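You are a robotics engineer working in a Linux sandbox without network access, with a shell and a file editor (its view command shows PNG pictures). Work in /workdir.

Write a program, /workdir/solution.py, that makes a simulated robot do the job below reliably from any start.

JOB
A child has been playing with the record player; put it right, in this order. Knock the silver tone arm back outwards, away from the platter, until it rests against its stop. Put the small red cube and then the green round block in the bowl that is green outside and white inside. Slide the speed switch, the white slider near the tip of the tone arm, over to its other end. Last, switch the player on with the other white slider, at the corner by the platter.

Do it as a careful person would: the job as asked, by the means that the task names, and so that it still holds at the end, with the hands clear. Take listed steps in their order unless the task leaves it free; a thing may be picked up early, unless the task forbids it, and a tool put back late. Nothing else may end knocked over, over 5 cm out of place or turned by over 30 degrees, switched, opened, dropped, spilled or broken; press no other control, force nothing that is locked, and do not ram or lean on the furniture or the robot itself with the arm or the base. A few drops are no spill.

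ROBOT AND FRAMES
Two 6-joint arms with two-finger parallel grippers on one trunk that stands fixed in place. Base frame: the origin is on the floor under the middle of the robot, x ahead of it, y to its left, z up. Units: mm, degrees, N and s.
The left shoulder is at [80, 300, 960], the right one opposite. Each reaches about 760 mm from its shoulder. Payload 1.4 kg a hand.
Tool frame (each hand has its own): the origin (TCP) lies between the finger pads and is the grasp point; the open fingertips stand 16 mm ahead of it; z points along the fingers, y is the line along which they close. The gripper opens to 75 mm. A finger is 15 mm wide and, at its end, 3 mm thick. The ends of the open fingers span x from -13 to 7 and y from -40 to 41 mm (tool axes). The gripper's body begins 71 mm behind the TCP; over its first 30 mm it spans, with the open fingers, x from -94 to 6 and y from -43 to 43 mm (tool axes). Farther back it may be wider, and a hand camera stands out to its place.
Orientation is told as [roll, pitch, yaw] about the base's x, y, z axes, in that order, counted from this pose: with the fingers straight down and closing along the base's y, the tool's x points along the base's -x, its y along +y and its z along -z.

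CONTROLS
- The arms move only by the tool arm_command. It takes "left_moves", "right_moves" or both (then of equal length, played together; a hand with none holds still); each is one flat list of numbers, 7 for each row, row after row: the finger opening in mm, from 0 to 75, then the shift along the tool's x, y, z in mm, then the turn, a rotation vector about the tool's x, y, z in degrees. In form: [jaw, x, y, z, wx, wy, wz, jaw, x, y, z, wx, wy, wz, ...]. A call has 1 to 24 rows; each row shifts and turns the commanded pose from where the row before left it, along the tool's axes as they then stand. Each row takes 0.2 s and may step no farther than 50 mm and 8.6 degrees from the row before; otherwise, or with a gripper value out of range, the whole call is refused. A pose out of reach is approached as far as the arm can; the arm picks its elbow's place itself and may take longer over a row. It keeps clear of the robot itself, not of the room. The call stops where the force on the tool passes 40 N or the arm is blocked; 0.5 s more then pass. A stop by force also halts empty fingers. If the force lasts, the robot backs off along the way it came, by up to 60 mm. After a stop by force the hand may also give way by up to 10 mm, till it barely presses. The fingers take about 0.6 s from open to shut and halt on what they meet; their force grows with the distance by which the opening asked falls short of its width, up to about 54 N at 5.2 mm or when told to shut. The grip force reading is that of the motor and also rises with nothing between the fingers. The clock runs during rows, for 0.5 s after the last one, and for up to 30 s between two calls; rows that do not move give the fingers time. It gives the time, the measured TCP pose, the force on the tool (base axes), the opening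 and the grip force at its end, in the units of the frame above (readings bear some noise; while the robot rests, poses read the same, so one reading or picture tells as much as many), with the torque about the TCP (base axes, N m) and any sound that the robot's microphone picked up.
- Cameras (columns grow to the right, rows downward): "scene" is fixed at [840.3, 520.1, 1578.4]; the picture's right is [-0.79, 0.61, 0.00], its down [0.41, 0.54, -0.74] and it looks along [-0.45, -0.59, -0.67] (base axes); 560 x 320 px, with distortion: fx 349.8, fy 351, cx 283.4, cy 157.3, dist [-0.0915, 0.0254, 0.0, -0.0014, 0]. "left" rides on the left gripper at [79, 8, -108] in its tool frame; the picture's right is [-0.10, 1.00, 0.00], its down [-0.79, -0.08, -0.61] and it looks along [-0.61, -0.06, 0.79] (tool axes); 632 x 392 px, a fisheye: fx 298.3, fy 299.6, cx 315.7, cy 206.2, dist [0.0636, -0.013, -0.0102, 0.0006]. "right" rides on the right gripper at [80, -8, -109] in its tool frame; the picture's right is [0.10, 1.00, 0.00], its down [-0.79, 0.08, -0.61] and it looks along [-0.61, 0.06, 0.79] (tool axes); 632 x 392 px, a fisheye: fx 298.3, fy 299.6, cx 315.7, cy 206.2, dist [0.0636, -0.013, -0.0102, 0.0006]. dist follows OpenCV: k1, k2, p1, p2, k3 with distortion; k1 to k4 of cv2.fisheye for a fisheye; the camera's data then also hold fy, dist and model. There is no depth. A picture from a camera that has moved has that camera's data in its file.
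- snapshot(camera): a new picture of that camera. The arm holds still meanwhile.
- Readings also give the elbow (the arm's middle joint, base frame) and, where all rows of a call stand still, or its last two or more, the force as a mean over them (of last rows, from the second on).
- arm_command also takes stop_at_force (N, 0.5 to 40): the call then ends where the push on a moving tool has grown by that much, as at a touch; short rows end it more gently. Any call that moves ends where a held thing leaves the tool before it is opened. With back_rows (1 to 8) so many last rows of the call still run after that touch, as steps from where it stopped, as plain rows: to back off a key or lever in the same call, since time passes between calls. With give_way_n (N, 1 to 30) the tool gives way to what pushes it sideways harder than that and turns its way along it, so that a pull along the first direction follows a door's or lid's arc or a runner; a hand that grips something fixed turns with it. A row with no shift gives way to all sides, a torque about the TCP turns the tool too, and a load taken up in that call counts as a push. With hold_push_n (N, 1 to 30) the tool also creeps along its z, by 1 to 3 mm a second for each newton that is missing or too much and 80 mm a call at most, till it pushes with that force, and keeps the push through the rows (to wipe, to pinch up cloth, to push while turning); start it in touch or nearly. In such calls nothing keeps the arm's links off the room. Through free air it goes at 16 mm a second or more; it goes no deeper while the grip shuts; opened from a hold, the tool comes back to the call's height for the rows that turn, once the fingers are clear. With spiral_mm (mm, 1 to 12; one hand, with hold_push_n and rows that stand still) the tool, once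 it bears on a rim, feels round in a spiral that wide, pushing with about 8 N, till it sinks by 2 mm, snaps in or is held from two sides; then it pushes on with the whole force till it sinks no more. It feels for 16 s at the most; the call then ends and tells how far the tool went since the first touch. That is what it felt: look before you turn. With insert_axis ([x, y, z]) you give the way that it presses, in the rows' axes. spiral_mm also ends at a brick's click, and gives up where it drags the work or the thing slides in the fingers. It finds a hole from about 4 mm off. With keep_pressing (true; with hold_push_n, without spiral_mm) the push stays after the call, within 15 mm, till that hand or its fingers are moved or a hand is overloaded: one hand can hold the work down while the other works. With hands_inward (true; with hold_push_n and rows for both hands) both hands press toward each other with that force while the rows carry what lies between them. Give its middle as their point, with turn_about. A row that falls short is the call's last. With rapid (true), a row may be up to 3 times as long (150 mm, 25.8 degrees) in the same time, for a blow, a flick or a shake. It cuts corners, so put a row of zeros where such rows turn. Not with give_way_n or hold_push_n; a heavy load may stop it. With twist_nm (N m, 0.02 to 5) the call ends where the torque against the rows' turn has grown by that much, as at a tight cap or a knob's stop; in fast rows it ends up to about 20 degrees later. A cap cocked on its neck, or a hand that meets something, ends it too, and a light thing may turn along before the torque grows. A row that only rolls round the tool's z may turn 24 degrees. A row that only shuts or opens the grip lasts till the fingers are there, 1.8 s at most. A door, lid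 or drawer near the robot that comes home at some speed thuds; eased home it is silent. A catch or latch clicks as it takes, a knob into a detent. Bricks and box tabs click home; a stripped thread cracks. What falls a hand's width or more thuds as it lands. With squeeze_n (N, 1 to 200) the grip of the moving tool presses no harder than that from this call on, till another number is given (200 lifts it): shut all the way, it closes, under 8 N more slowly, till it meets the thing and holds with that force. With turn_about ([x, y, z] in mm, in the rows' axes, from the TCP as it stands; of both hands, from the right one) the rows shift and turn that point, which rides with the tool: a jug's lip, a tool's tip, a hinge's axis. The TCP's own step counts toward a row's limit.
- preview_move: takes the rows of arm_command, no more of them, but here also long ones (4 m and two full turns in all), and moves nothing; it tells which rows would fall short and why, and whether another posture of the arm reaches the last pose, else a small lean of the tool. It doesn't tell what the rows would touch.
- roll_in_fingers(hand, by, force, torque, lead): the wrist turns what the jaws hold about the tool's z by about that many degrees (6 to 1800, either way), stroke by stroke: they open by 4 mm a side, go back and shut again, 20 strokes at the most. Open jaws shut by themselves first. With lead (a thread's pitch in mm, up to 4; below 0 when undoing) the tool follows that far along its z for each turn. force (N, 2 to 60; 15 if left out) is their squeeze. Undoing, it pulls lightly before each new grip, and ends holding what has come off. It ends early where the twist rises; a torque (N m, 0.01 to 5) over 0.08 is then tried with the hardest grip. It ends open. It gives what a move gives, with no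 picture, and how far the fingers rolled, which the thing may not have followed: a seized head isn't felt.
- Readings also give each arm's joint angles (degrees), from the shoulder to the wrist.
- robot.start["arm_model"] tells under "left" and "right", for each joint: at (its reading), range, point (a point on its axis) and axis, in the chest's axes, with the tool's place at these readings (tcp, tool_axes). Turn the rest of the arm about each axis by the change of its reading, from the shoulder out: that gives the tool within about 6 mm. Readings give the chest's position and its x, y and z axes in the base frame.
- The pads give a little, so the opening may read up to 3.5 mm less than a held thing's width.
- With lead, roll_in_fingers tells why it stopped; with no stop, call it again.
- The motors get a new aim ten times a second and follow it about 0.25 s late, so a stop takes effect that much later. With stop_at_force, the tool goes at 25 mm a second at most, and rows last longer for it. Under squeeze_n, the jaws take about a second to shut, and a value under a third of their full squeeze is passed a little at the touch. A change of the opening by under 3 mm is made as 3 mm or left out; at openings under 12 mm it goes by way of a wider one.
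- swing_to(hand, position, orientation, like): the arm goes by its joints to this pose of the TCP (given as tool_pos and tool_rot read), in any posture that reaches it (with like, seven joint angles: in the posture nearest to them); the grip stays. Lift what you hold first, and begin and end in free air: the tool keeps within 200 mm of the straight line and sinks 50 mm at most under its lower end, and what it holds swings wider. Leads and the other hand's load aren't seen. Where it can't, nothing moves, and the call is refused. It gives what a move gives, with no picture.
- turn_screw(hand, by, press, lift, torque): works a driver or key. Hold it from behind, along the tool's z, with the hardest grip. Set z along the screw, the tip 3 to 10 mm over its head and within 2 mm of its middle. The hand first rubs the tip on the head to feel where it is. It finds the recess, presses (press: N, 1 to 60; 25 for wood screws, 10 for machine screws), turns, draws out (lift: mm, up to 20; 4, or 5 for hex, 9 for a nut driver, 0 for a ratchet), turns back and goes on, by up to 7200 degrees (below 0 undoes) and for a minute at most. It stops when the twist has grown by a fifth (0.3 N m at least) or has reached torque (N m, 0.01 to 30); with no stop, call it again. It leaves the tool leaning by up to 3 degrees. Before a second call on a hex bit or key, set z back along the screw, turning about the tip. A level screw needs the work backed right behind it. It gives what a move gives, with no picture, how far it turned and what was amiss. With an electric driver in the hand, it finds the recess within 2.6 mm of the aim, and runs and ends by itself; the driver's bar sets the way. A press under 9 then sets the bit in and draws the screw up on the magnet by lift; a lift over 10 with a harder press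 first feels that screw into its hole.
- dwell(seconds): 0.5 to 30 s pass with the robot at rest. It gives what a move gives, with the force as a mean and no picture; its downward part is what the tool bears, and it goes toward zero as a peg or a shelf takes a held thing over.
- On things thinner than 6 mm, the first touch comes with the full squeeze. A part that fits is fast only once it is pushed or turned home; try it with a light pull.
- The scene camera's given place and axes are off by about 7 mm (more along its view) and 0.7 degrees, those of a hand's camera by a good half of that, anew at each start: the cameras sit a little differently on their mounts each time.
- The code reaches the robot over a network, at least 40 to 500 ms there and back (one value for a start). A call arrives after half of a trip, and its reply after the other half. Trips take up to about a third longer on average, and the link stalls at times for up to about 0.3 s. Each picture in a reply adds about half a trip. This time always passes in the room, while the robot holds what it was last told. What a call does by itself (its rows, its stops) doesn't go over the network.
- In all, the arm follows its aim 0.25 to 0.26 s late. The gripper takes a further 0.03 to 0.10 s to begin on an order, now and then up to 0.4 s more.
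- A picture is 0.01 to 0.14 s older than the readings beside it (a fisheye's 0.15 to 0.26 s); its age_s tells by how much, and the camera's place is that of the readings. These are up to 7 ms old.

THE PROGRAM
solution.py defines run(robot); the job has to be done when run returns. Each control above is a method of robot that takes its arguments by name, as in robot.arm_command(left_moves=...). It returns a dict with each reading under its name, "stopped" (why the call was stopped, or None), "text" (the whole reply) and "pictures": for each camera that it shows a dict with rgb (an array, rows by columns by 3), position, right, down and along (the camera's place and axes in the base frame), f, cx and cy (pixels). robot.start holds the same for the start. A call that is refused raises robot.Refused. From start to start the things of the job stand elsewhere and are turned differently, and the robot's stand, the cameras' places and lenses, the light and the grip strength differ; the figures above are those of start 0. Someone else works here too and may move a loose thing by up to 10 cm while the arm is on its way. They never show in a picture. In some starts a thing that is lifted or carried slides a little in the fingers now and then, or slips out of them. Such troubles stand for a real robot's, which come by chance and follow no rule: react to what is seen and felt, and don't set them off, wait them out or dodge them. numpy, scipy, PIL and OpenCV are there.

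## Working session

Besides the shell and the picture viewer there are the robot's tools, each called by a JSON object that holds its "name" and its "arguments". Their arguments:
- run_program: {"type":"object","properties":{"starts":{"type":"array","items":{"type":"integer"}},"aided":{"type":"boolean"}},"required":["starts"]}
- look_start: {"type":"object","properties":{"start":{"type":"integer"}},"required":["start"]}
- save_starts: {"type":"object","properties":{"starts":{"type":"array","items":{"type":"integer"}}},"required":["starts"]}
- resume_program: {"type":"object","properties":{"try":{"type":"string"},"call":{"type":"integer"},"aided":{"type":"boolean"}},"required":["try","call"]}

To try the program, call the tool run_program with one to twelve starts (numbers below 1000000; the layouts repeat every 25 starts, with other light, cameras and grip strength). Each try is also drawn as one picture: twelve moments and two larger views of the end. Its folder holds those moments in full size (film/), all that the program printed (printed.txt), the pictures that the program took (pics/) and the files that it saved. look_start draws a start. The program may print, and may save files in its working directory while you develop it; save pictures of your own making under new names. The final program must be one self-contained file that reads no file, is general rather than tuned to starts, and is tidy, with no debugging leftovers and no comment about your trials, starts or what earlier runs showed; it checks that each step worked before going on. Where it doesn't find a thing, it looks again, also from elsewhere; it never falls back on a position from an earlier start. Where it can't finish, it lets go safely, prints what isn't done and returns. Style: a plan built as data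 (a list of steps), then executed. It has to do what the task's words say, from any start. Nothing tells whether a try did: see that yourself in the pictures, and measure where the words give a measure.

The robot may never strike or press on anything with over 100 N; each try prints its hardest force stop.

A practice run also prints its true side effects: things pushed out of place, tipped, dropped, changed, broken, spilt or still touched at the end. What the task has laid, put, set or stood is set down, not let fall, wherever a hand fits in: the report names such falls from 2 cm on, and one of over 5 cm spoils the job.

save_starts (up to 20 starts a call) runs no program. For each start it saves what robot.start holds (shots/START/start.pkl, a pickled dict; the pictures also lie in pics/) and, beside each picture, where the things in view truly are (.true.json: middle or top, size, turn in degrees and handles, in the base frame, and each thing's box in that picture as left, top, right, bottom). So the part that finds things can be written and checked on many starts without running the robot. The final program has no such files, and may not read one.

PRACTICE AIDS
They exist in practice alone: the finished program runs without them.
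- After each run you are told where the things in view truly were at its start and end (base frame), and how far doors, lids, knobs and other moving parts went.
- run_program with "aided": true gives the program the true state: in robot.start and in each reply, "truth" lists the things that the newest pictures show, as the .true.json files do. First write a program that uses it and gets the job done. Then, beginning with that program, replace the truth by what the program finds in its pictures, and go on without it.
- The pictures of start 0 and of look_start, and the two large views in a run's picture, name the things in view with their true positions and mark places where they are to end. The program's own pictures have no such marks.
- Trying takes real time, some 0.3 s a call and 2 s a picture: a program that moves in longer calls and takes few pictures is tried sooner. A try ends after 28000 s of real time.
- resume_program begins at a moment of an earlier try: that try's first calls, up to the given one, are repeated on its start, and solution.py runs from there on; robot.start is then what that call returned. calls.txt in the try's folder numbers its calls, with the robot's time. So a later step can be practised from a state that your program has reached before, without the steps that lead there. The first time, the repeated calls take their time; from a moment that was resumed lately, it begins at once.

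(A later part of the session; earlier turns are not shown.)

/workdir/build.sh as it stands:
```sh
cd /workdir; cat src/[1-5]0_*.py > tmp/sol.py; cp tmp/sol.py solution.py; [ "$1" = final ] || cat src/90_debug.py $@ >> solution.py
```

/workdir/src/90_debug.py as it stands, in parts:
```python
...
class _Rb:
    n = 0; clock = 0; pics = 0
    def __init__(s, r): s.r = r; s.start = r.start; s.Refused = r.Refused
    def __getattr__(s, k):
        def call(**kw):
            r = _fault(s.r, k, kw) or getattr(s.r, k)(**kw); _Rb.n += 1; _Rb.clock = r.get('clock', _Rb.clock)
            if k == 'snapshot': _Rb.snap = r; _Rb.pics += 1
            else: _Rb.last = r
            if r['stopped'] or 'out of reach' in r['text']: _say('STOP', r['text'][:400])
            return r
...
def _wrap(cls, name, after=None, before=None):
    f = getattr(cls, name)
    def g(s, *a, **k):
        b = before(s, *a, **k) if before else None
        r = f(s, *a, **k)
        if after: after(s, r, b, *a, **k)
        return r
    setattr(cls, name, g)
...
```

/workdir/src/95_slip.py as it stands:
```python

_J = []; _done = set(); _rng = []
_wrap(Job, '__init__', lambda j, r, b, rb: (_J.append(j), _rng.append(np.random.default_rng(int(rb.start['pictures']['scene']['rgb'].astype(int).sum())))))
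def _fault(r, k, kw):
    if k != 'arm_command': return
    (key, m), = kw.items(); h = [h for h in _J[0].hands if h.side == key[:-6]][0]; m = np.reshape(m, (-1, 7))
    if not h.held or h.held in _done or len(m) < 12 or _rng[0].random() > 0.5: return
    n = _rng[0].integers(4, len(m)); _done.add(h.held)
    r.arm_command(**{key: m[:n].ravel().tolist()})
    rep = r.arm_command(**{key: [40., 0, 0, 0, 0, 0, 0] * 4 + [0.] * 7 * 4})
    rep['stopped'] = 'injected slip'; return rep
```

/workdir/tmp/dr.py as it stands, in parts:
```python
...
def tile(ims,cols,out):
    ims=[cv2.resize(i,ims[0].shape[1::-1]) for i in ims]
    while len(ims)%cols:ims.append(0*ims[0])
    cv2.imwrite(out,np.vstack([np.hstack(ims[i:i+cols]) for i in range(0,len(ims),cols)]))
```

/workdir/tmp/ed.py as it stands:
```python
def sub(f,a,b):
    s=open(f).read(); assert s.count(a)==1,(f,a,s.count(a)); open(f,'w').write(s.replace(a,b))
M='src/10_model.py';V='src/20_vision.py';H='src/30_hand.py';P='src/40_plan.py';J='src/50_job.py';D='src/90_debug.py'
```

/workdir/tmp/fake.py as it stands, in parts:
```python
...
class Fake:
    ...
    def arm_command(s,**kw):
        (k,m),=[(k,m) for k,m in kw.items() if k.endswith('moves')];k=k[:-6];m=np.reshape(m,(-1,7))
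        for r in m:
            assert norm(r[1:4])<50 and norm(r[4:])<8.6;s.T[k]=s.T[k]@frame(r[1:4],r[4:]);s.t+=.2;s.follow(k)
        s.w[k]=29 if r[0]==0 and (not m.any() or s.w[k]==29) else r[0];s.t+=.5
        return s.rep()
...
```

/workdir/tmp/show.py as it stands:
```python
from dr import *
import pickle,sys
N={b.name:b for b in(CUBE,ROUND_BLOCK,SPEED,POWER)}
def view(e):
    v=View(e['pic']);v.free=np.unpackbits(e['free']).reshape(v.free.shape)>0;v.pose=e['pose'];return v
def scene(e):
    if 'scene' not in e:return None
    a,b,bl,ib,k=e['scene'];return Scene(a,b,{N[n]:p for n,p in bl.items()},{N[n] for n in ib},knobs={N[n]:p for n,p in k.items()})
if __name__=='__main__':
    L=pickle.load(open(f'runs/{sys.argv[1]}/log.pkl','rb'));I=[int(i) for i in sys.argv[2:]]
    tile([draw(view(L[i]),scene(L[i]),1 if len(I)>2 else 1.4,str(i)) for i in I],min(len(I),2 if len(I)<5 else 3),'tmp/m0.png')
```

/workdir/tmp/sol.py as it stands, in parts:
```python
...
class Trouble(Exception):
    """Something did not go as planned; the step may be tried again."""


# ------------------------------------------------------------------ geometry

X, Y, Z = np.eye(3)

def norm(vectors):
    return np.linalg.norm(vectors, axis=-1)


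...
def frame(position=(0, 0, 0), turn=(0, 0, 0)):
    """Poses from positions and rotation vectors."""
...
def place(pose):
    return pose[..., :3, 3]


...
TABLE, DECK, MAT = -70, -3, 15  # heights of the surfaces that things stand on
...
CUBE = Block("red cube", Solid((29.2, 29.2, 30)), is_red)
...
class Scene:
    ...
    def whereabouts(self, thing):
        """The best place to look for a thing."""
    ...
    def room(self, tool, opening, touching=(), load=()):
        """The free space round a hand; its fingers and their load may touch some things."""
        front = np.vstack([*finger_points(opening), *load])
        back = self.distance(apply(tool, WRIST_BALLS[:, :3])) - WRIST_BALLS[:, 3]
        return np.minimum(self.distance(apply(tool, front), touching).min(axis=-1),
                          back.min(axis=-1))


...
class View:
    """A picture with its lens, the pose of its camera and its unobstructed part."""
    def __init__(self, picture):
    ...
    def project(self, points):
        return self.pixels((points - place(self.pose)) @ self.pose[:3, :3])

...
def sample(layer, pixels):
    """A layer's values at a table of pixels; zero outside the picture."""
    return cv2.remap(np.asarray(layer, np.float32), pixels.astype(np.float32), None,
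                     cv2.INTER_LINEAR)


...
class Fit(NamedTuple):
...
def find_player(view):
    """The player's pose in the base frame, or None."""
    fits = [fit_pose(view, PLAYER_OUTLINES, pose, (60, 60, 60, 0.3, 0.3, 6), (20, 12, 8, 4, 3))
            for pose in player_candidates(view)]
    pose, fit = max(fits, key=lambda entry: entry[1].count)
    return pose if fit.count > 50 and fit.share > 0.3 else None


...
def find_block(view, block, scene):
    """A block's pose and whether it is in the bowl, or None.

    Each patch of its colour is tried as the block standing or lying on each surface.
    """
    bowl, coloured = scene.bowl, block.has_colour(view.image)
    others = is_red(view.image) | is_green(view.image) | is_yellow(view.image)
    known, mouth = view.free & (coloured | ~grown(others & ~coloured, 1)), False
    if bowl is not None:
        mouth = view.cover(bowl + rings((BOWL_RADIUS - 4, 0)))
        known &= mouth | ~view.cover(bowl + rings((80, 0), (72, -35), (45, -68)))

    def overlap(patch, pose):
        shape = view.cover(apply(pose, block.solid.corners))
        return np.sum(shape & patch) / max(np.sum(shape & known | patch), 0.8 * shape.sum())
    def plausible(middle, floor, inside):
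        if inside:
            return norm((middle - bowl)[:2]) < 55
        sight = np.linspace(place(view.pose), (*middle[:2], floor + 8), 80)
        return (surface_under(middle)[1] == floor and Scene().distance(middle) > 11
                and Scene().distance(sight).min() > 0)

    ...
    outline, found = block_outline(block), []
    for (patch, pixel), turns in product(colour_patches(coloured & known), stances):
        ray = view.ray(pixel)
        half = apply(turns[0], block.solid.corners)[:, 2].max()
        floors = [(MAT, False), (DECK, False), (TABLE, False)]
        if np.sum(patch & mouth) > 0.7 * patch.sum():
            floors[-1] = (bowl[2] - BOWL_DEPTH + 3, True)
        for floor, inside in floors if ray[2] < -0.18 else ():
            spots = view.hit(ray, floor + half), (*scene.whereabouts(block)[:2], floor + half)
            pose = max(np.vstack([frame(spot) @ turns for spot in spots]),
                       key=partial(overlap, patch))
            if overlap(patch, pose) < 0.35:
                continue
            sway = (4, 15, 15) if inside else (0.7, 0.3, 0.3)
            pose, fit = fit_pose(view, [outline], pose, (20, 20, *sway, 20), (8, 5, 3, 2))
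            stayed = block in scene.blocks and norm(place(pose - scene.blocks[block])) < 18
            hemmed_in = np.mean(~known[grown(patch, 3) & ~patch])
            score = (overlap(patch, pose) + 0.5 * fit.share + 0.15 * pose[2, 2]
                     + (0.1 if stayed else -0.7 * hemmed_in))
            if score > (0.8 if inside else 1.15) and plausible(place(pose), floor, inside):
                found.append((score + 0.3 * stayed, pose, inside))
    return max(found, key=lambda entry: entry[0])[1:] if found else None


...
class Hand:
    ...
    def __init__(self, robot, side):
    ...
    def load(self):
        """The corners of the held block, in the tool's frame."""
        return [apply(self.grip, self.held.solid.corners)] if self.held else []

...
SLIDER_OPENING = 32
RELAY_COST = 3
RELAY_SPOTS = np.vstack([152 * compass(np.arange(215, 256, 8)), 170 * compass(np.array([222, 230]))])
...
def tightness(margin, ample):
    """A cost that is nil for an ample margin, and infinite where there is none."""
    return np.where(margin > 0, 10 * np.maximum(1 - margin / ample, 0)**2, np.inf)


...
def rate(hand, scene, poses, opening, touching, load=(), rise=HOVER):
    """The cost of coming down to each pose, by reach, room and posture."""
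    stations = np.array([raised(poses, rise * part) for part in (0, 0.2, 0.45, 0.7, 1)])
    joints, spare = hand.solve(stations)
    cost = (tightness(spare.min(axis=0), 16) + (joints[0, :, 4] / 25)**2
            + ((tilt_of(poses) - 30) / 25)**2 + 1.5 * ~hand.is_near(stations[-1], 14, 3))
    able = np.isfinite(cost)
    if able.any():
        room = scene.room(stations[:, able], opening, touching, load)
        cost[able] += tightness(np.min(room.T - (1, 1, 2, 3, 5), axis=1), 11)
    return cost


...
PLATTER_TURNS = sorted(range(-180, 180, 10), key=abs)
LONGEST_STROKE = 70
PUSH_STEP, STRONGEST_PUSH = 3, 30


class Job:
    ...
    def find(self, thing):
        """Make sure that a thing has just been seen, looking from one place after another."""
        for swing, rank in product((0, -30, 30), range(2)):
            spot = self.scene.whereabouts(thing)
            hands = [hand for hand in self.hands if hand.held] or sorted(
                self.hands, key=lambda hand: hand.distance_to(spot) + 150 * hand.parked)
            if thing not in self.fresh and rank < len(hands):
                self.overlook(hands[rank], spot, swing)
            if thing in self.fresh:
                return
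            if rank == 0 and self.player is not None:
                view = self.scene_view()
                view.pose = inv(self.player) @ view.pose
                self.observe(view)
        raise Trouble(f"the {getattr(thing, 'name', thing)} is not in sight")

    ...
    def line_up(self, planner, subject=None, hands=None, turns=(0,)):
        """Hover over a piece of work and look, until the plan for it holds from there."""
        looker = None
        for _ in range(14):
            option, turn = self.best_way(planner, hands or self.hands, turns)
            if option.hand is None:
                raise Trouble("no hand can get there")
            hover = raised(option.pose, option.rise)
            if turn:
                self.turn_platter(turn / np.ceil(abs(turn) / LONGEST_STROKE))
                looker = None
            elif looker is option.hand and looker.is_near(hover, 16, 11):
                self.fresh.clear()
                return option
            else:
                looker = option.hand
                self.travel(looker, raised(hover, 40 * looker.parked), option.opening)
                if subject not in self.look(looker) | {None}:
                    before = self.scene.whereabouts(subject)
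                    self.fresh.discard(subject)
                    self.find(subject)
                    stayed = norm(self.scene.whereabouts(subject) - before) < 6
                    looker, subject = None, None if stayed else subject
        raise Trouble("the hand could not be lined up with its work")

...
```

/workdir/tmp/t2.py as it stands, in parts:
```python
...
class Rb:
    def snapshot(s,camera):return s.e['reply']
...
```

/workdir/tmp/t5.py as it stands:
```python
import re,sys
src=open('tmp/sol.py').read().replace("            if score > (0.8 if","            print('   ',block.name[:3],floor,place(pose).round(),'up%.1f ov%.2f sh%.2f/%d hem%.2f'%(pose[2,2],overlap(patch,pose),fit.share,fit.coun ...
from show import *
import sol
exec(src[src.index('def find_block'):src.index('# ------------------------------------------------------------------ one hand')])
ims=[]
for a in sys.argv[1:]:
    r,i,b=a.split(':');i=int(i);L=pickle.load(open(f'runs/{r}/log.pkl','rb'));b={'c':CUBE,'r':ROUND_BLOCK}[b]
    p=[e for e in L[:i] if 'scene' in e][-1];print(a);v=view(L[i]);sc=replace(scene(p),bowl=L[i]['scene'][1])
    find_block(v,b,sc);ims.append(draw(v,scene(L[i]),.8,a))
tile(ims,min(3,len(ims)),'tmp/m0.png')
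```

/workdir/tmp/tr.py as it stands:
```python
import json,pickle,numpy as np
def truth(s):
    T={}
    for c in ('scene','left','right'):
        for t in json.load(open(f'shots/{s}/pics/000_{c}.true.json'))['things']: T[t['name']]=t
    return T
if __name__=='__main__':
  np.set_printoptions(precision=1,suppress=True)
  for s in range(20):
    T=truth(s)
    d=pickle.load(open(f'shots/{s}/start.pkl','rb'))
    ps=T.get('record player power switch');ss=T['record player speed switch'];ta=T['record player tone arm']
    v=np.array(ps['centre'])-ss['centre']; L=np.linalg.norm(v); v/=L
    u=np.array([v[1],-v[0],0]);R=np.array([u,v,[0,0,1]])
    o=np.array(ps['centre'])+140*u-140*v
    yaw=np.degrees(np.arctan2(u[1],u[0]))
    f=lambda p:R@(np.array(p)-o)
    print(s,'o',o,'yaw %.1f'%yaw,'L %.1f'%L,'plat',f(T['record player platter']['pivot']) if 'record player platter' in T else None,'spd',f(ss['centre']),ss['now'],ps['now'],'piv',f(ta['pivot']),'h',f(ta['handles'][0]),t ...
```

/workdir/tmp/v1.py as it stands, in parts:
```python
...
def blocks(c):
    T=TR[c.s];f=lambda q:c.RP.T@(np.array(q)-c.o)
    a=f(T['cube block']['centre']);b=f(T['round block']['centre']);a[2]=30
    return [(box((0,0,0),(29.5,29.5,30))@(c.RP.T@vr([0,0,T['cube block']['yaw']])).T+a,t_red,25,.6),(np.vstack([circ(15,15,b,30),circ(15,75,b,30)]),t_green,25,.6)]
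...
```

{"name": "run_program", "arguments": {"starts": [16,17,19,28], "aided": true}}

```text
start 16: the program ran to its end; ended at 270 s after 107 calls; force stops 0; side effects: none; picture: runs/012_start16/film.png
truly, at the start (base frame, mm): record player tone arm middle [729.0, -52.0, 894.0], turned to 22.0 degrees (shut 0.0, open 47.0); cube block middle [692.0, 184.0, 896.0], turned -134.0 degrees; cereal bowl middle [581.0, -232.0, 830.0], turned 166.0 degrees; round block middle [653.0, 35.0, 911.0], turned -108.0 degrees; record player speed switch middle [549.0, -25.0, 870.0], slid to 16.0 (shut 0.0, open 16.0); record player power switch middle [551.0, 261.0, 870.0], slid to 0.0 (shut 0.0, open 16.0); cassette recorder record button middle [582.0, -399.0, 854.0], slid to -0.0 (shut 0.0, open 3.0); cassette recorder stop button middle [581.0, -489.0, 854.0], slid to -0.0 (shut 0.0, open 3.0); cassette recorder eject button middle [581.0, -519.0, 854.0], slid to -0.0 (shut 0.0, open 3.0); cassette recorder middle [686.0, -460.0, 824.0], turned -90.0 degrees; cassette recorder lid middle [701.0, -460.0, 855.0], turned to 0.4 degrees (shut 0.0, open 95.0); record player platter middle [690.0, 120.0, 874.0], turned to -0.0 degrees (shut 0.0, open 360.0); sideboard tape top drawer middle [660.0, -357.0, 658.0], slid to 0.0 (shut 0.0, open 350.0); record player middle [690.0, 80.0, 841.0], turned -90.0 degrees; cassette middle [545.0, -634.0, 801.0], turned -85.0 degrees; vinyl record middle [798.0, -251.0, 797.0], turned -60.0 degrees
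truly, at the end (base frame, mm): record player tone arm middle [723.0, -80.0, 894.0], turned to 0.0 degrees (shut 0.0, open 47.0); cube block middle [595.0, -229.0, 819.0], turned -163.0 degrees; cereal bowl middle [581.0, -232.0, 830.0], turned 166.0 degrees; round block middle [563.0, -234.0, 836.0], turned -135.0 degrees; record player speed switch middle [549.0, -9.0, 870.0], slid to 0.0 (shut 0.0, open 16.0); record player power switch middle [551.0, 245.0, 870.0], slid to 16.0 (shut 0.0, open 16.0); cassette recorder record button middle [582.0, -399.0, 854.0], slid to -0.0 (shut 0.0, open 3.0); cassette recorder rewind button middle [582.0, -429.0, 854.0], slid to -0.0 (shut 0.0, open 3.0); cassette recorder play button middle [581.0, -459.0, 854.0], slid to -0.0 (shut 0.0, open 3.0); cassette recorder stop button middle [581.0, -489.0, 854.0], slid to -0.0 (shut 0.0, open 3.0); cassette recorder eject button middle [581.0, -519.0, 854.0], slid to -0.0 (shut 0.0, open 3.0); record player platter middle [690.0, 120.0, 874.0], turned to 2708.7 degrees (shut 0.0, open 360.0); cassette recorder lid middle [701.0, -460.0, 855.0], turned to 0.4 degrees (shut 0.0, open 95.0); cassette recorder middle [686.0, -460.0, 824.0], turned -90.0 degrees; record player middle [690.0, 80.0, 841.0], turned -90.0 degrees; cassette middle [545.0, -634.0, 801.0], turned -85.0 degrees
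truly, parts that move: record player tone arm turns from 0 (shut) to 47 (open) degrees: 22 at the start, -0 to 22 on the way, 0 at the end; record player speed switch slides from 0 (shut) to 16 (open) mm: 16 at the start, -0 to 16 on the way, 0 at the end; record player power switch slides from 0 (shut) to 16 (open) mm: 0 at the start, 0 to 16 on the way, 16 at the end; cassette recorder record button slides from 0 (shut) to 3 (open) mm: -0 at the start, -0 to -0 on the way, -0 at the end; cassette recorder stop button slides from 0 (shut) to 3 (open) mm: -0 at the start, -0 to -0 on the way, -0 at the end; cassette recorder eject button slides from 0 (shut) to 3 (open) mm: -0 at the start, -0 to -0 on the way, -0 at the end; cassette recorder lid turns from 0 (shut) to 95 (open) degrees: 0.4 at the start, 0.4 to 0.4 on the way, 0.4 at the end; record player platter turns from 0 (shut) to 360 (open) degrees: -0 at the start, -4.8 to 2708.7 on the way, 2708.7 at the end
23 Trouble: the left arm stopped: injected slip.
55 Trouble: the left arm stopped: injected slip.
105 pics 24 cpu 32

start 17: the program ran to its end; ended at 603 s after 209 calls; force stops 0; side effects: none; picture: runs/012_start17/film.png
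truly, at the start (base frame, mm): record player tone arm middle [740.0, -83.0, 894.0], turned to 22.0 degrees (shut 0.0, open 47.0); cube block middle [690.0, 131.0, 895.0], turned 44.0 degrees; cereal bowl middle [555.0, -282.0, 829.0], turned 174.0 degrees; round block middle [706.0, 187.0, 910.0], turned 131.0 degrees; record player speed switch middle [560.0, -53.0, 869.0], slid to 16.0 (shut 0.0, open 16.0); record player power switch middle [567.0, 233.0, 869.0], slid to 0.0 (shut 0.0, open 16.0); cassette recorder record button middle [587.0, -427.0, 853.0], slid to -0.0 (shut 0.0, open 3.0); cassette recorder rewind button middle [586.0, -457.0, 853.0], slid to -0.0 (shut 0.0, open 3.0); cassette recorder play button middle [585.0, -487.0, 853.0], slid to -0.0 (shut 0.0, open 3.0); cassette recorder stop button middle [585.0, -517.0, 853.0], slid to -0.0 (shut 0.0, open 3.0); cassette recorder eject button middle [584.0, -547.0, 853.0], slid to -0.0 (shut 0.0, open 3.0); cassette recorder middle [690.0, -490.0, 823.0], turned -91.0 degrees; cassette recorder lid middle [704.0, -490.0, 854.0], turned to 0.4 degrees (shut 0.0, open 95.0); sideboard tape top drawer middle [666.0, -386.0, 657.0], slid to 0.0 (shut 0.0, open 350.0); record player platter middle [704.0, 90.0, 873.0], turned to -0.0 degrees (shut 0.0, open 360.0); record player middle [703.0, 50.0, 840.0], turned -91.0 degrees
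truly, at the end (base frame, mm): record player tone arm middle [733.0, -111.0, 894.0], turned to 0.0 degrees (shut 0.0, open 47.0); cube block middle [580.0, -280.0, 823.0], turned -178.0 degrees; cereal bowl middle [557.0, -282.0, 829.0], turned 175.0 degrees; round block middle [213.0, -81.0, 61.0], turned -111.0 degrees; record player speed switch middle [560.0, -53.0, 869.0], slid to 16.0 (shut 0.0, open 16.0); record player power switch middle [567.0, 233.0, 869.0], slid to 0.0 (shut 0.0, open 16.0); cassette recorder record button middle [587.0, -427.0, 853.0], slid to -0.0 (shut 0.0, open 3.0); cassette recorder rewind button middle [586.0, -457.0, 853.0], slid to -0.0 (shut 0.0, open 3.0); cassette recorder play button middle [585.0, -487.0, 853.0], slid to -0.0 (shut 0.0, open 3.0); cassette recorder stop button middle [585.0, -517.0, 853.0], slid to -0.0 (shut 0.0, open 3.0); cassette recorder eject button middle [584.0, -547.0, 853.0], slid to -0.0 (shut 0.0, open 3.0); record player platter middle [704.0, 90.0, 873.0], turned to -4.9 degrees (shut 0.0, open 360.0); cassette recorder lid middle [704.0, -490.0, 854.0], turned to 0.4 degrees (shut 0.0, open 95.0); cassette recorder middle [690.0, -490.0, 823.0], turned -91.0 degrees; record player middle [703.0, 50.0, 840.0], turned -91.0 degrees
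truly, parts that move: record player tone arm turns from 0 (shut) to 47 (open) degrees: 22 at the start, -0 to 22 on the way, 0 at the end; record player speed switch slides from 0 (shut) to 16 (open) mm: 16 at the start, 16 to 16 on the way, 16 at the end; record player power switch slides from 0 (shut) to 16 (open) mm: 0 at the start, 0 to 0 on the way, 0 at the end; cassette recorder record button slides from 0 (shut) to 3 (open) mm: -0 at the start, -0 to -0 on the way, -0 at the end; cassette recorder rewind button slides from 0 (shut) to 3 (open) mm: -0 at the start, -0 to -0 on the way, -0 at the end; cassette recorder play button slides from 0 (shut) to 3 (open) mm: -0 at the start, -0 to -0 on the way, -0 at the end; cassette recorder stop button slides from 0 (shut) to 3 (open) mm: -0 at the start, -0 to -0 on the way, -0 at the end; cassette recorder eject button slides from 0 (shut) to 3 (open) mm: -0 at the start, -0 to -0 on the way, -0 at the end
28 Trouble: the left arm stopped: injected slip.
60 Trouble: the left arm stopped: injected slip.
80 Trouble: the green round block is not in sight.
98 Trouble: the green round block is not in sight.
116 Trouble: the green round block is not in sight.
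134 Trouble: the green round block is not in sight.
152 Trouble: the green round block is not in sight.
170 Trouble: the green round block is not in sight.
188 Trouble: the green round block is not in sight.
206 Trouble: the green round block is not in sight.
207 Not done: put the green round block in the bowl.
207 Not done: slide the speed switch to its other end.
207 Not done: switch the player on.
207 pics 86 cpu 43

start 19: the program ran to its end; ended at 404 s after 150 calls; force stops 0; side effects: shape pillar was dropped, not set down; round block was let fall 8 cm into its place; picture: runs/012_start19/film.png
truly, at the start (base frame, mm): record player tone arm middle [733.0, -46.0, 904.0], turned to 22.0 degrees (shut 0.0, open 47.0); cube block middle [741.0, 65.0, 906.0], turned -127.0 degrees; cereal bowl middle [577.0, -251.0, 840.0], turned -86.0 degrees; round block middle [769.0, 141.0, 921.0], turned -25.0 degrees; record player speed switch middle [554.0, -14.0, 880.0], slid to 16.0 (shut 0.0, open 16.0); record player power switch middle [565.0, 272.0, 880.0], slid to 0.0 (shut 0.0, open 16.0); cassette recorder record button middle [576.0, -389.0, 864.0], slid to -0.0 (shut 0.0, open 3.0); cassette recorder rewind button middle [575.0, -419.0, 864.0], slid to -0.0 (shut 0.0, open 3.0); cassette recorder play button middle [574.0, -449.0, 864.0], slid to -0.0 (shut 0.0, open 3.0); cassette recorder stop button middle [573.0, -479.0, 864.0], slid to -0.0 (shut 0.0, open 3.0); cassette recorder eject button middle [572.0, -509.0, 864.0], slid to -0.0 (shut 0.0, open 3.0); cassette recorder middle [679.0, -453.0, 834.0], turned -92.0 degrees; cassette recorder lid middle [693.0, -453.0, 865.0], turned to 0.4 degrees (shut 0.0, open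 95.0); sideboard tape top drawer middle [656.0, -349.0, 668.0], slid to 0.0 (shut 0.0, open 350.0); record player platter middle [700.0, 127.0, 884.0], turned to -0.0 degrees (shut 0.0, open 360.0); cassette middle [533.0, -623.0, 811.0], turned -87.0 degrees
truly, at the end (base frame, mm): record player tone arm middle [727.0, -74.0, 904.0], turned to 0.0 degrees (shut 0.0, open 47.0); cube block middle [592.0, -253.0, 829.0], turned 15.0 degrees; cereal bowl middle [577.0, -252.0, 840.0], turned -83.0 degrees; round block middle [540.0, -260.0, 847.0], turned 168.0 degrees; record player speed switch middle [555.0, 2.0, 880.0], slid to 0.0 (shut 0.0, open 16.0); record player power switch middle [564.0, 256.0, 880.0], slid to 16.0 (shut 0.0, open 16.0); cassette recorder record button middle [576.0, -389.0, 864.0], slid to -0.0 (shut 0.0, open 3.0); cassette recorder rewind button middle [575.0, -419.0, 864.0], slid to -0.0 (shut 0.0, open 3.0); cassette recorder play button middle [574.0, -449.0, 864.0], slid to -0.0 (shut 0.0, open 3.0); cassette recorder stop button middle [573.0, -479.0, 864.0], slid to -0.0 (shut 0.0, open 3.0); cassette recorder eject button middle [572.0, -509.0, 864.0], slid to -0.0 (shut 0.0, open 3.0); cassette recorder lid middle [693.0, -453.0, 865.0], turned to 0.4 degrees (shut 0.0, open 95.0); cassette recorder middle [679.0, -453.0, 834.0], turned -92.0 degrees; record player platter middle [700.0, 127.0, 884.0], turned to 2884.0 degrees (shut 0.0, open 360.0); record player middle [698.0, 87.0, 851.0], turned -92.0 degrees; cassette middle [533.0, -623.0, 811.0], turned -87.0 degrees
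truly, parts that move: record player tone arm turns from 0 (shut) to 47 (open) degrees: 22 at the start, 0 to 22 on the way, 0 at the end; record player speed switch slides from 0 (shut) to 16 (open) mm: 16 at the start, -0 to 16 on the way, 0 at the end; record player power switch slides from 0 (shut) to 16 (open) mm: 0 at the start, 0 to 16 on the way, 16 at the end; cassette recorder record button slides from 0 (shut) to 3 (open) mm: -0 at the start, -0 to -0 on the way, -0 at the end; cassette recorder rewind button slides from 0 (shut) to 3 (open) mm: -0 at the start, -0 to -0 on the way, -0 at the end; cassette recorder play button slides from 0 (shut) to 3 (open) mm: -0 at the start, -0 to -0 on the way, -0 at the end; cassette recorder stop button slides from 0 (shut) to 3 (open) mm: -0 at the start, -0 to -0 on the way, -0 at the end; cassette recorder eject button slides from 0 (shut) to 3 (open) mm: -0 at the start, -0 to -0 on the way, -0 at the end
31 Trouble: the left arm stopped: injected slip.
88 Trouble: the right arm stopped: injected slip.
148 pics 35 cpu 41

start 28: the program ran to its end; ended at 357 s after 147 calls; force stops 0; side effects: none; picture: runs/012_start28/film.png
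truly, at the start (base frame, mm): record player tone arm middle [730.0, 69.0, 897.0], turned to 22.0 degrees (shut 0.0, open 47.0); cube block middle [719.0, 172.0, 899.0], turned 103.0 degrees; cereal bowl middle [605.0, -155.0, 833.0], turned 116.0 degrees; round block middle [604.0, 302.0, 914.0], turned -146.0 degrees; record player speed switch middle [549.0, 75.0, 873.0], slid to 16.0 (shut 0.0, open 16.0); record player power switch middle [518.0, 359.0, 873.0], slid to 0.0 (shut 0.0, open 16.0); cassette recorder record button middle [624.0, -293.0, 857.0], slid to -0.0 (shut 0.0, open 3.0); cassette recorder rewind button middle [627.0, -323.0, 857.0], slid to -0.0 (shut 0.0, open 3.0); cassette recorder play button middle [630.0, -353.0, 857.0], slid to -0.0 (shut 0.0, open 3.0); cassette recorder stop button middle [634.0, -382.0, 857.0], slid to -0.0 (shut 0.0, open 3.0); cassette recorder eject button middle [637.0, -412.0, 857.0], slid to -0.0 (shut 0.0, open 3.0); record player platter middle [672.0, 235.0, 876.0], turned to -0.0 degrees (shut 0.0, open 360.0); record player middle [676.0, 196.0, 844.0], turned -84.0 degrees; cassette middle [614.0, -530.0, 803.0], turned -78.0 degrees; cassette recorder middle [735.0, -341.0, 826.0], turned -84.0 degrees; cassette recorder lid middle [749.0, -340.0, 857.0], turned to 0.4 degrees (shut 0.0, open 95.0)
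truly, at the end (base frame, mm): record player tone arm middle [728.0, 40.0, 897.0], turned to 0.0 degrees (shut 0.0, open 47.0); cube block middle [621.0, -154.0, 822.0], turned -2.0 degrees; cereal bowl middle [607.0, -156.0, 833.0], turned 118.0 degrees; round block middle [588.0, -154.0, 840.0], turned 145.0 degrees; record player speed switch middle [547.0, 91.0, 873.0], slid to 0.0 (shut 0.0, open 16.0); record player power switch middle [519.0, 344.0, 873.0], slid to 16.0 (shut 0.0, open 16.0); cassette recorder record button middle [624.0, -293.0, 857.0], slid to -0.0 (shut 0.0, open 3.0); cassette recorder rewind button middle [627.0, -323.0, 857.0], slid to -0.0 (shut 0.0, open 3.0); cassette recorder play button middle [630.0, -353.0, 857.0], slid to -0.0 (shut 0.0, open 3.0); cassette recorder stop button middle [634.0, -382.0, 857.0], slid to -0.0 (shut 0.0, open 3.0); cassette recorder eject button middle [637.0, -412.0, 857.0], slid to -0.0 (shut 0.0, open 3.0); record player platter middle [672.0, 235.0, 876.0], turned to 2596.1 degrees (shut 0.0, open 360.0); record player middle [676.0, 196.0, 844.0], turned -84.0 degrees; cassette recorder lid middle [749.0, -340.0, 857.0], turned to 0.4 degrees (shut 0.0, open 95.0); cassette recorder middle [735.0, -341.0, 826.0], turned -84.0 degrees; cassette middle [614.0, -530.0, 803.0], turned -78.0 degrees
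truly, parts that move: record player tone arm turns from 0 (shut) to 47 (open) degrees: 22 at the start, -0 to 22 on the way, 0 at the end; record player speed switch slides from 0 (shut) to 16 (open) mm: 16 at the start, -0 to 16 on the way, 0 at the end; record player power switch slides from 0 (shut) to 16 (open) mm: 0 at the start, 0 to 16 on the way, 16 at the end; cassette recorder record button slides from 0 (shut) to 3 (open) mm: -0 at the start, -0 to -0 on the way, -0 at the end; cassette recorder rewind button slides from 0 (shut) to 3 (open) mm: -0 at the start, -0 to -0 on the way, -0 at the end; cassette recorder play button slides from 0 (shut) to 3 (open) mm: -0 at the start, -0 to -0 on the way, -0 at the end; cassette recorder stop button slides from 0 (shut) to 3 (open) mm: -0 at the start, -0 to -0 on the way, -0 at the end; cassette recorder eject button slides from 0 (shut) to 3 (open) mm: -0 at the start, -0 to -0 on the way, -0 at the end
36 Trouble: the left arm stopped: injected slip.
84 Trouble: the left arm stopped: injected slip.
145 pics 34 cpu 41
```

```bash
cd /workdir && for s in 16 17 19 28; do grep -B3 -A1 'Trouble: the [lr]' runs/012_start$s/log.txt | grep -v 'STOP\|--\|Trouble' | sed 's/ miss.*//' | cut -c1-110;grep -A6 'Trouble: the [lr]' runs/012_start$s/log.txt | grep -o '\(gre\|red\)\[[^ ]* up[^ ]*' | tr '\n' ' '; echo; done; cat > tmp/top.py <<'E'
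from dr import *
import pickle,sys
ims=[]
for s in sys.argv[1:]:
    v=View(pickle.load(open(f'shots/{s}/start.pkl','rb'))['pictures']['scene']);v.pose=inv(find_player(v))@v.pose
    ys,xs=np.meshgrid(np.arange(300,-560,-1.5),np.arange(260,-300,-1.5))
    im=sample(v.image,v.project(np.dstack([xs,ys,0*xs+TABLE])));im=np.ascontiguousarray((255*(im[...,::-1]/255)**.7).astype(np.uint8))
    for x in(-170,-200,-250):cv2.line(im,(0,int((260-x)/1.5)),(999,int((260-x)/1.5)),(0,255,255),1)
    ims.append(im)
tile(ims,2,'tmp/m0.png')
E
python3 tmp/top.py 17 5
```

```text
left_elbow: [204.9, 221.0, 1180.9]
right_tool_pos: [442.4, -302.1, 1054.2]
right_tool_rot: [0.0, -42.
24|69   move l [-155.6,-79.5,130.0]h-31 t51
left_elbow: [189.0, 223.0, 1189.9]
right_tool_pos: [440.2, -302.9, 1052.5]
right_tool_rot: [-0.1, -42.3, 
56|155   move l [-167.5,-90.8,130.0]h-30 t48
gre[-34.6,-86.0,44.9]y0 up1.00 red[-111.9,-92.5,12.0]y61 up1.00 gre[-134.5,-97.5,26.9]y0 up1.00 red[-83.5,-363.4,-45.1]y25 up0.96 
left_elbow: [224.8, 216.1, 1166.0]
right_tool_pos: [441.3, -302.2, 1056.9]
right_tool_rot: [-0.1, -43.1,
29|88   move l [-140.2,-62.6,130.0]h-39 t51
left_elbow: [212.3, 217.1, 1174.9]
right_tool_pos: [441.5, -302.9, 1051.9]
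right_tool_rot: [-0.3, -42.3
61|183   move l [-149.0,-57.6,130.0]h-26 t48
gre[-3.9,96.7,44.8]y75 up1.00 red[-122.3,-87.7,11.9]y43 up1.00 red[-110.7,-383.2,-46.6]y27 up0.97 
left_elbow: [242.7, 162.8, 1121.0]
right_tool_pos: [439.3, -299.1, 1050.8]
right_tool_rot: [0.5, -42.1
32|94   move l [-179.7,-117.5,130.0]h28 t47
left_elbow: [63.9, 300.0, 1223.9]
right_tool_pos: [516.7, -226.4, 964.4]
right_tool_rot: [6.4, -40.
89|256   move r [-204.9,-370.7,130.0]h10 t36
gre[50.3,-61.6,30.0]y86 up0.00 red[-143.0,-98.5,11.7]y26 up1.00 red[-91.8,-381.5,-49.4]y90 up0.94 gre[-143.0,-395.5,-26.2]y7 up0.90 red[-94.5,-386.5,-41.3]y90 up0.99 
left_elbow: [248.1, 180.0, 1128.1]
right_tool_pos: [440.0, -300.7, 1053.7]
right_tool_rot: [-0.1, -42.5,
37|94   move l [-159.3,-157.6,130.0]h28 t48
left_elbow: [227.1, 235.9, 1171.1]
right_tool_pos: [440.2, -300.3, 1052.4]
right_tool_rot: [0.0,
85|214   move l [-166.9,-89.9,130.0]h-30 t35
gre[-31.5,90.0,44.8]y0 up1.00 red[-87.3,-146.2,11.8]y6 up1.00 
```

View /workdir/tmp/m0.png

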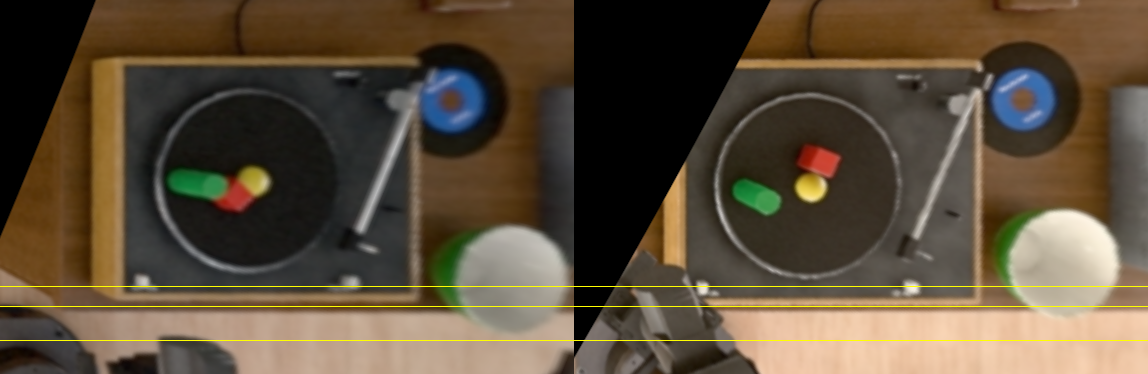

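```bash
cd /workdir && sed -i "s/_say('STOP', r\['text'\]\[:400\])/_say('STOP', r['stopped'], r['text'][:150].replace('\\\\n', ' '))/" src/90_debug.py; OMP_NUM_THREADS=1 python3 tmp/t4.py runs/012_start19 runs/012_start16; grep -B1 'gre\[50.3' runs/012_start19/log.txt | cut -c1-170;
```

```text
012_start19 med 1.4 #7 bowl7; #8 roun err20; #16 bowl7; #20 miss rounIN; #22 miss rounIN; #23 arm1.8; #23 bowl8; #26 miss rounIN; #29 roun err39IN
012_start16 med 0.8 #1 roun err8; #20 roun err24IN
35|100  look#8 l [-204.3,-74.9,157.4]h-26 t28 d [2.3,-0.2,0.1] 0.5 194 0.57
35|100    sees arm-1.2 bowl[-109.6,-380.6,-1.6] gre[50.3,-61.6,30.0]y86 up0.00 red[-143.0,-98.5,11.7]y26 up1.00 speed-145.3
```

```bash
cd /workdir && python3 tmp/t5.py 012_start19:8:r 012_start19:20:r 012_start19:22:r | awk '!/False$/'
```

```text
012_start19:8:r
    gre 15 [ 37. -61.  45.] up1.0 ov0.43 sh1.00/11 hem0.45 True 1.18 True
    gre 15 [ 50. -62.  30.] up0.0 ov0.62 sh0.92/11 hem0.45 True 1.18 True
    gre -70 [ -118. -1209.   -55.] up0.0 ov0.46 sh0.33/8 hem0.23 False 0.46 True
012_start19:20:r
    gre -62.0494907533575 [-141. -400.  -32.] up1.0 ov0.55 sh0.26/8 hem0.13 False 0.74 True
    gre -62.0494907533575 [-126. -403.  -46.] up0.1 ov0.52 sh0.27/9 hem0.13 False 0.58 True
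012_start19:22:r
    gre -60.85616967674136 [-143. -406.  -31.] up1.0 ov0.42 sh0.19/6 hem0.09 True 0.77 True
    gre -60.85616967674136 [-131. -405.  -46.] up0.0 ov0.60 sh0.11/4 hem0.09 False 0.60 True
    gre -70 [ -126. -1209.   -55.] up0.0 ov0.59 sh0.71/17 hem0.28 False 0.75 True
```

View /workdir/tmp/m0.png

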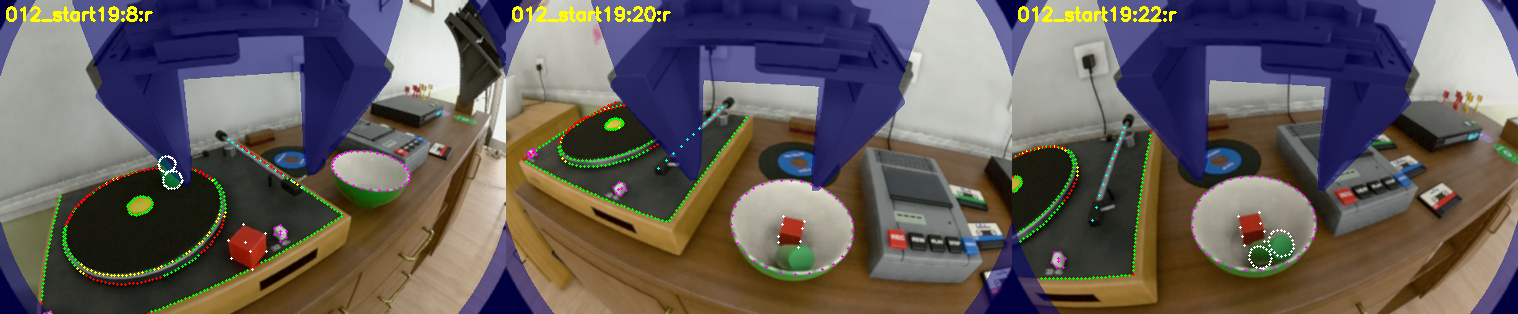

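```bash
cd /workdir && python3 - <<'E'
import sys;sys.path.insert(0,'tmp')
from ed import *
sub(V,'''            stayed = block in scene.blocks and norm(place(pose - scene.blocks[block])) < 18
''','''            stayed = norm((place(pose) - last_seen) / (18, 18, 9)) < 1
''')
sub(V,'(*scene.whereabouts(block)[:2], floor + half)','(*last_seen[:2], floor + half)')
sub(V,'''            if score > (0.8 if inside else 1.15) and plausible(place(pose), floor, inside):
''','''            enough = 0.65 if inside and norm(last_seen - bowl) < 130 else 1.15
            if score > enough and plausible(place(pose), floor, inside):
''')
sub(V,'    bowl, coloured = scene.bowl, block.has_colour(view.image)\n','    bowl, last_seen, coloured = scene.bowl, scene.whereabouts(block), block.has_colour(view.image)\n')
sub(M,'''the step may be tried again."""
''','''the step may be tried again."""


class Missing(Trouble):
    """A thing is nowhere to be seen, so that trying again is of no use."""
''')
sub(J,'''        for swing, rank in product((0, -30, 30), range(2)):
            spot = self.scene.whereabouts(thing)
''','''        for (aside, swing), rank in product(VIEWPOINTS, range(2)):
            spot = self.scene.whereabouts(thing) + aside * Y
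''')
sub(J,'''raise Trouble(f"the {getattr(thing''','''raise Missing(f"the {getattr(thing''')
sub(J,'''LONGEST_STROKE = 70
''','''LONGEST_STROKE = 70
VIEWPOINTS = [(0, 0), (0, -30), (0, 30), (130, 0), (-130, 0), (50, 15), (-50, -15)]  # aside, swing
''')
sub(J,'''                self.fresh.clear()
        return False
''','''                self.fresh.clear()
                if isinstance(trouble, Missing):
                    break
        return False
''')
open('src/96_lying.py','w').write('''
_J = []; _done = set()
_wrap(Job, '__init__', lambda j, r, b, rb: _J.append(j))
def _fault(r, k, kw):
    if k != 'arm_command': return
    (key, m), = kw.items(); h = [h for h in _J[0].hands if h.side == key[:-6]][0]; m = np.reshape(m, (-1, 7))
    if not h.held or h.held in _done: return
    if h.held is CUBE:
        T = h.pose; n = 0; edge = (_J[0].scene.bowl[1] + 75 - 250) / 2
        for n, row in enumerate(m):
            T = T @ frame(row[1:4], row[4:])
            if T[1, 3] < edge + 6: break
        else: return
        r.arm_command(**{key: m[:n + 1].ravel().tolist()})
    else:
        r.arm_command(**{key: [0., 3, 0, -3, 0, 0, 0] * 2 + [0., 0, 0, 0, 0, 0, 8] * 10})
    _done.add(h.held)
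    rep = r.arm_command(**{key: [70., 0, 0, 0, 0, 0, 0] * 4 + [70., 0, 0, -10, 0, 0, 0] * 5 + [0.] * 7 * 5})
    rep['stopped'] = 'injected slip'; return rep
''')
E
sh build.sh src/96_lying.py; python3 -c "import solution"
```

```text
(no output)
```

{"name": "run_program", "arguments": {"starts": [26,30,38], "aided": true}}

```text
start 26: the program ran to its end; ended at 196 s after 74 calls; force stops 0; side effects: shape cube was dropped, not set down; cube block was let fall 12 cm into its place; picture: runs/013_start26/film.png
truly, at the start (base frame, mm): record player tone arm middle [723.0, -109.0, 896.0], turned to 22.0 degrees (shut 0.0, open 47.0); cube block middle [697.0, 14.0, 898.0], turned 110.0 degrees; cereal bowl middle [560.0, -327.0, 832.0], turned 92.0 degrees; round block middle [633.0, 118.0, 913.0], turned -157.0 degrees; record player speed switch middle [546.0, -67.0, 872.0], slid to 16.0 (shut 0.0, open 16.0); record player power switch middle [572.0, 218.0, 872.0], slid to 0.0 (shut 0.0, open 16.0); cassette recorder record button middle [547.0, -443.0, 856.0], slid to -0.0 (shut 0.0, open 3.0); cassette recorder rewind button middle [544.0, -472.0, 856.0], slid to -0.0 (shut 0.0, open 3.0); cassette recorder play button middle [541.0, -502.0, 856.0], slid to -0.0 (shut 0.0, open 3.0); cassette recorder stop button middle [538.0, -532.0, 856.0], slid to -0.0 (shut 0.0, open 3.0); cassette recorder eject button middle [536.0, -562.0, 856.0], slid to -0.0 (shut 0.0, open 3.0); cassette recorder middle [646.0, -512.0, 825.0], turned -95.0 degrees; cassette recorder lid middle [660.0, -513.0, 856.0], turned to 0.4 degrees (shut 0.0, open 95.0); sideboard tape top drawer middle [628.0, -407.0, 659.0], slid to 0.0 (shut 0.0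, open 350.0); record player platter middle [699.0, 66.0, 875.0], turned to -0.0 degrees (shut 0.0, open 360.0); vinyl record middle [774.0, -313.0, 799.0], turned -65.0 degrees
truly, at the end (base frame, mm): record player tone arm middle [715.0, -137.0, 896.0], turned to 0.0 degrees (shut 0.0, open 47.0); cube block middle [558.0, -202.0, 813.0], turned 26.0 degrees; cereal bowl middle [560.0, -327.0, 832.0], turned 92.0 degrees; round block middle [719.0, 147.0, 913.0], turned 138.0 degrees; record player speed switch middle [546.0, -67.0, 872.0], slid to 16.0 (shut 0.0, open 16.0); record player power switch middle [572.0, 218.0, 872.0], slid to 0.0 (shut 0.0, open 16.0); cassette recorder record button middle [547.0, -443.0, 856.0], slid to -0.0 (shut 0.0, open 3.0); cassette recorder rewind button middle [544.0, -472.0, 856.0], slid to -0.0 (shut 0.0, open 3.0); cassette recorder play button middle [541.0, -502.0, 856.0], slid to -0.0 (shut 0.0, open 3.0); cassette recorder stop button middle [538.0, -532.0, 856.0], slid to -0.0 (shut 0.0, open 3.0); cassette recorder eject button middle [536.0, -562.0, 856.0], slid to -0.0 (shut 0.0, open 3.0); cassette recorder lid middle [660.0, -513.0, 856.0], turned to 0.4 degrees (shut 0.0, open 95.0); cassette recorder middle [646.0, -512.0, 825.0], turned -95.0 degrees; record player platter middle [699.0, 66.0, 875.0], turned to 65.3 degrees (shut 0.0, open 360.0); vinyl record middle [774.0, -313.0, 799.0], turned -65.0 degrees; record player middle [695.0, 26.0, 843.0], turned -95.0 degrees
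truly, parts that move: record player tone arm turns from 0 (shut) to 47 (open) degrees: 22 at the start, -0 to 22 on the way, 0 at the end; record player speed switch slides from 0 (shut) to 16 (open) mm: 16 at the start, 16 to 16 on the way, 16 at the end; record player power switch slides from 0 (shut) to 16 (open) mm: 0 at the start, 0 to 0 on the way, 0 at the end; cassette recorder record button slides from 0 (shut) to 3 (open) mm: -0 at the start, -0 to -0 on the way, -0 at the end; cassette recorder rewind button slides from 0 (shut) to 3 (open) mm: -0 at the start, -0 to -0 on the way, -0 at the end; cassette recorder play button slides from 0 (shut) to 3 (open) mm: -0 at the start, -0 to -0 on the way, -0 at the end; cassette recorder stop button slides from 0 (shut) to 3 (open) mm: -0 at the start, -0 to -0 on the way, -0 at the end; cassette recorder eject button slides from 0 (shut) to 3 (open) mm: -0 at the start, -0 to -0 on the way, -0 at the end
54 Trouble: the right arm stopped: injected slip.
58 Trouble: no hand can get there.
60 Trouble: no hand can get there.
62 Trouble: no hand can get there.
64 Trouble: no hand can get there.
66 Trouble: no hand can get there.
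68 Trouble: no hand can get there.
70 Trouble: no hand can get there.
72 Trouble: no hand can get there.
73 Not done: put the red cube in the bowl.
73 Not done: put the green round block in the bowl.
73 Not done: slide the speed switch to its other end.
73 Not done: switch the player on.
73 pics 21 cpu 39

start 30: the simulator could not run this start; take another

start 38: the program ran to its end; ended at 154 s after 59 calls; force stops 0; side effects: shape cube was dropped, not set down; cube block was let fall 12 cm into its place; picture: runs/013_start38/film.png
truly, at the start (base frame, mm): record player tone arm middle [752.0, 12.0, 889.0], turned to 22.0 degrees (shut 0.0, open 47.0); cube block middle [702.0, 89.0, 891.0], turned 156.0 degrees; cereal bowl middle [588.0, -185.0, 825.0], turned 16.0 degrees; round block middle [690.0, 236.0, 906.0], turned -22.0 degrees; record player speed switch middle [571.0, 29.0, 865.0], slid to 16.0 (shut 0.0, open 16.0); record player power switch middle [558.0, 315.0, 865.0], slid to 0.0 (shut 0.0, open 16.0); cassette recorder record button middle [624.0, -343.0, 849.0], slid to -0.0 (shut 0.0, open 3.0); cassette recorder rewind button middle [625.0, -372.0, 849.0], slid to -0.0 (shut 0.0, open 3.0); cassette recorder play button middle [627.0, -402.0, 849.0], slid to -0.0 (shut 0.0, open 3.0); cassette recorder stop button middle [628.0, -432.0, 849.0], slid to -0.0 (shut 0.0, open 3.0); cassette recorder eject button middle [629.0, -462.0, 849.0], slid to -0.0 (shut 0.0, open 3.0); record player platter middle [704.0, 182.0, 869.0], turned to -0.0 degrees (shut 0.0, open 360.0); record player middle [706.0, 142.0, 836.0], turned -87.0 degrees; cassette recorder middle [731.0, -398.0, 818.0], turned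 -87.0 degrees; cassette middle [600.0, -579.0, 795.0], turned -82.0 degrees; cassette recorder lid middle [746.0, -397.0, 849.0], turned to 0.4 degrees (shut 0.0, open 95.0)
truly, at the end (base frame, mm): record player tone arm middle [748.0, -16.0, 889.0], turned to 0.0 degrees (shut 0.0, open 47.0); cube block middle [567.0, -99.0, 806.0], turned 180.0 degrees; cereal bowl middle [588.0, -185.0, 825.0], turned 16.0 degrees; round block middle [690.0, 236.0, 906.0], turned -23.0 degrees; record player speed switch middle [571.0, 29.0, 865.0], slid to 16.0 (shut 0.0, open 16.0); record player power switch middle [558.0, 315.0, 865.0], slid to 0.0 (shut 0.0, open 16.0); cassette recorder record button middle [624.0, -343.0, 849.0], slid to -0.0 (shut 0.0, open 3.0); cassette recorder rewind button middle [625.0, -372.0, 849.0], slid to -0.0 (shut 0.0, open 3.0); cassette recorder play button middle [627.0, -402.0, 849.0], slid to -0.0 (shut 0.0, open 3.0); cassette recorder stop button middle [628.0, -432.0, 849.0], slid to -0.0 (shut 0.0, open 3.0); cassette recorder eject button middle [629.0, -462.0, 849.0], slid to -0.0 (shut 0.0, open 3.0); record player platter middle [704.0, 182.0, 869.0], turned to 0.9 degrees (shut 0.0, open 360.0); record player middle [706.0, 142.0, 836.0], turned -87.0 degrees; cassette recorder lid middle [746.0, -397.0, 849.0], turned to 0.4 degrees (shut 0.0, open 95.0); cassette recorder middle [731.0, -398.0, 818.0], turned -87.0 degrees; cassette middle [600.0, -579.0, 795.0], turned -82.0 degrees
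truly, parts that move: record player tone arm turns from 0 (shut) to 47 (open) degrees: 22 at the start, -0 to 22 on the way, 0 at the end; record player speed switch slides from 0 (shut) to 16 (open) mm: 16 at the start, 16 to 16 on the way, 16 at the end; record player power switch slides from 0 (shut) to 16 (open) mm: 0 at the start, 0 to 0 on the way, 0 at the end; cassette recorder record button slides from 0 (shut) to 3 (open) mm: -0 at the start, -0 to -0 on the way, -0 at the end; cassette recorder rewind button slides from 0 (shut) to 3 (open) mm: -0 at the start, -0 to -0 on the way, -0 at the end; cassette recorder play button slides from 0 (shut) to 3 (open) mm: -0 at the start, -0 to -0 on the way, -0 at the end; cassette recorder stop button slides from 0 (shut) to 3 (open) mm: -0 at the start, -0 to -0 on the way, -0 at the end; cassette recorder eject button slides from 0 (shut) to 3 (open) mm: -0 at the start, -0 to -0 on the way, -0 at the end
39 Trouble: the right arm stopped: injected slip.
43 Trouble: no hand can get there.
45 Trouble: no hand can get there.
47 Trouble: no hand can get there.
49 Trouble: no hand can get there.
51 Trouble: no hand can get there.
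53 Trouble: no hand can get there.
55 Trouble: no hand can get there.
57 Trouble: no hand can get there.
58 Not done: put the red cube in the bowl.
58 Not done: put the green round block in the bowl.
58 Not done: slide the speed switch to its other end.
58 Not done: switch the player on.
58 pics 17 cpu 39
```

```bash
cd /workdir && python3 - <<'E'
import sys;sys.path.insert(0,'tmp')
from ed import *
sub(P,'''        cost[able] += tightness(np.min(room.T - (1, 1, 2, 3, 5), axis=1), 11)
''','''        margin = np.min(room.T - (1, 1, 2, 3, 5), axis=1)
        brushing = LAST_RESORT + 10 * tightness(margin + 10, 10)
        cost[able] += np.minimum(tightness(margin, 11), brushing)
''')
sub(P,'RELAY_COST = 3','RELAY_COST, LAST_RESORT = 3, 100')
sub(D,'''    def __init__(s, r): s.r = r; s.start = r.start; s.Refused = r.Refused
''','''    def __init__(s, r):
        s.r = r; s.start = r.start; s.Refused = r.Refused
        if len(r.start.get('pictures', ())) < 3:
            s.start = dict(r.arm_command(left_moves=[75., 0, 0, 0, 0, 0, 0] * 4, right_moves=[75., 0, 0, 0, 0, 0, 0] * 4))
            s.start['pictures'] = {c: r.snapshot(camera=c)['pictures'][c] for c in ('scene', 'left', 'right')}
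''')
sub('src/96_lying.py','_done = set()','_done = {CUBE}')
E
sh build.sh src/96_lying.py; tail -n2 runs/013_start26/calls.txt runs/013_start38/calls.txt | cut -c1-100
```

```text
==> runs/013_start26/calls.txt <==
73 190.9 s snapshot
74 196.2 s arm_command

==> runs/013_start38/calls.txt <==
58 147.2 s snapshot
59 154.1 s arm_command
```

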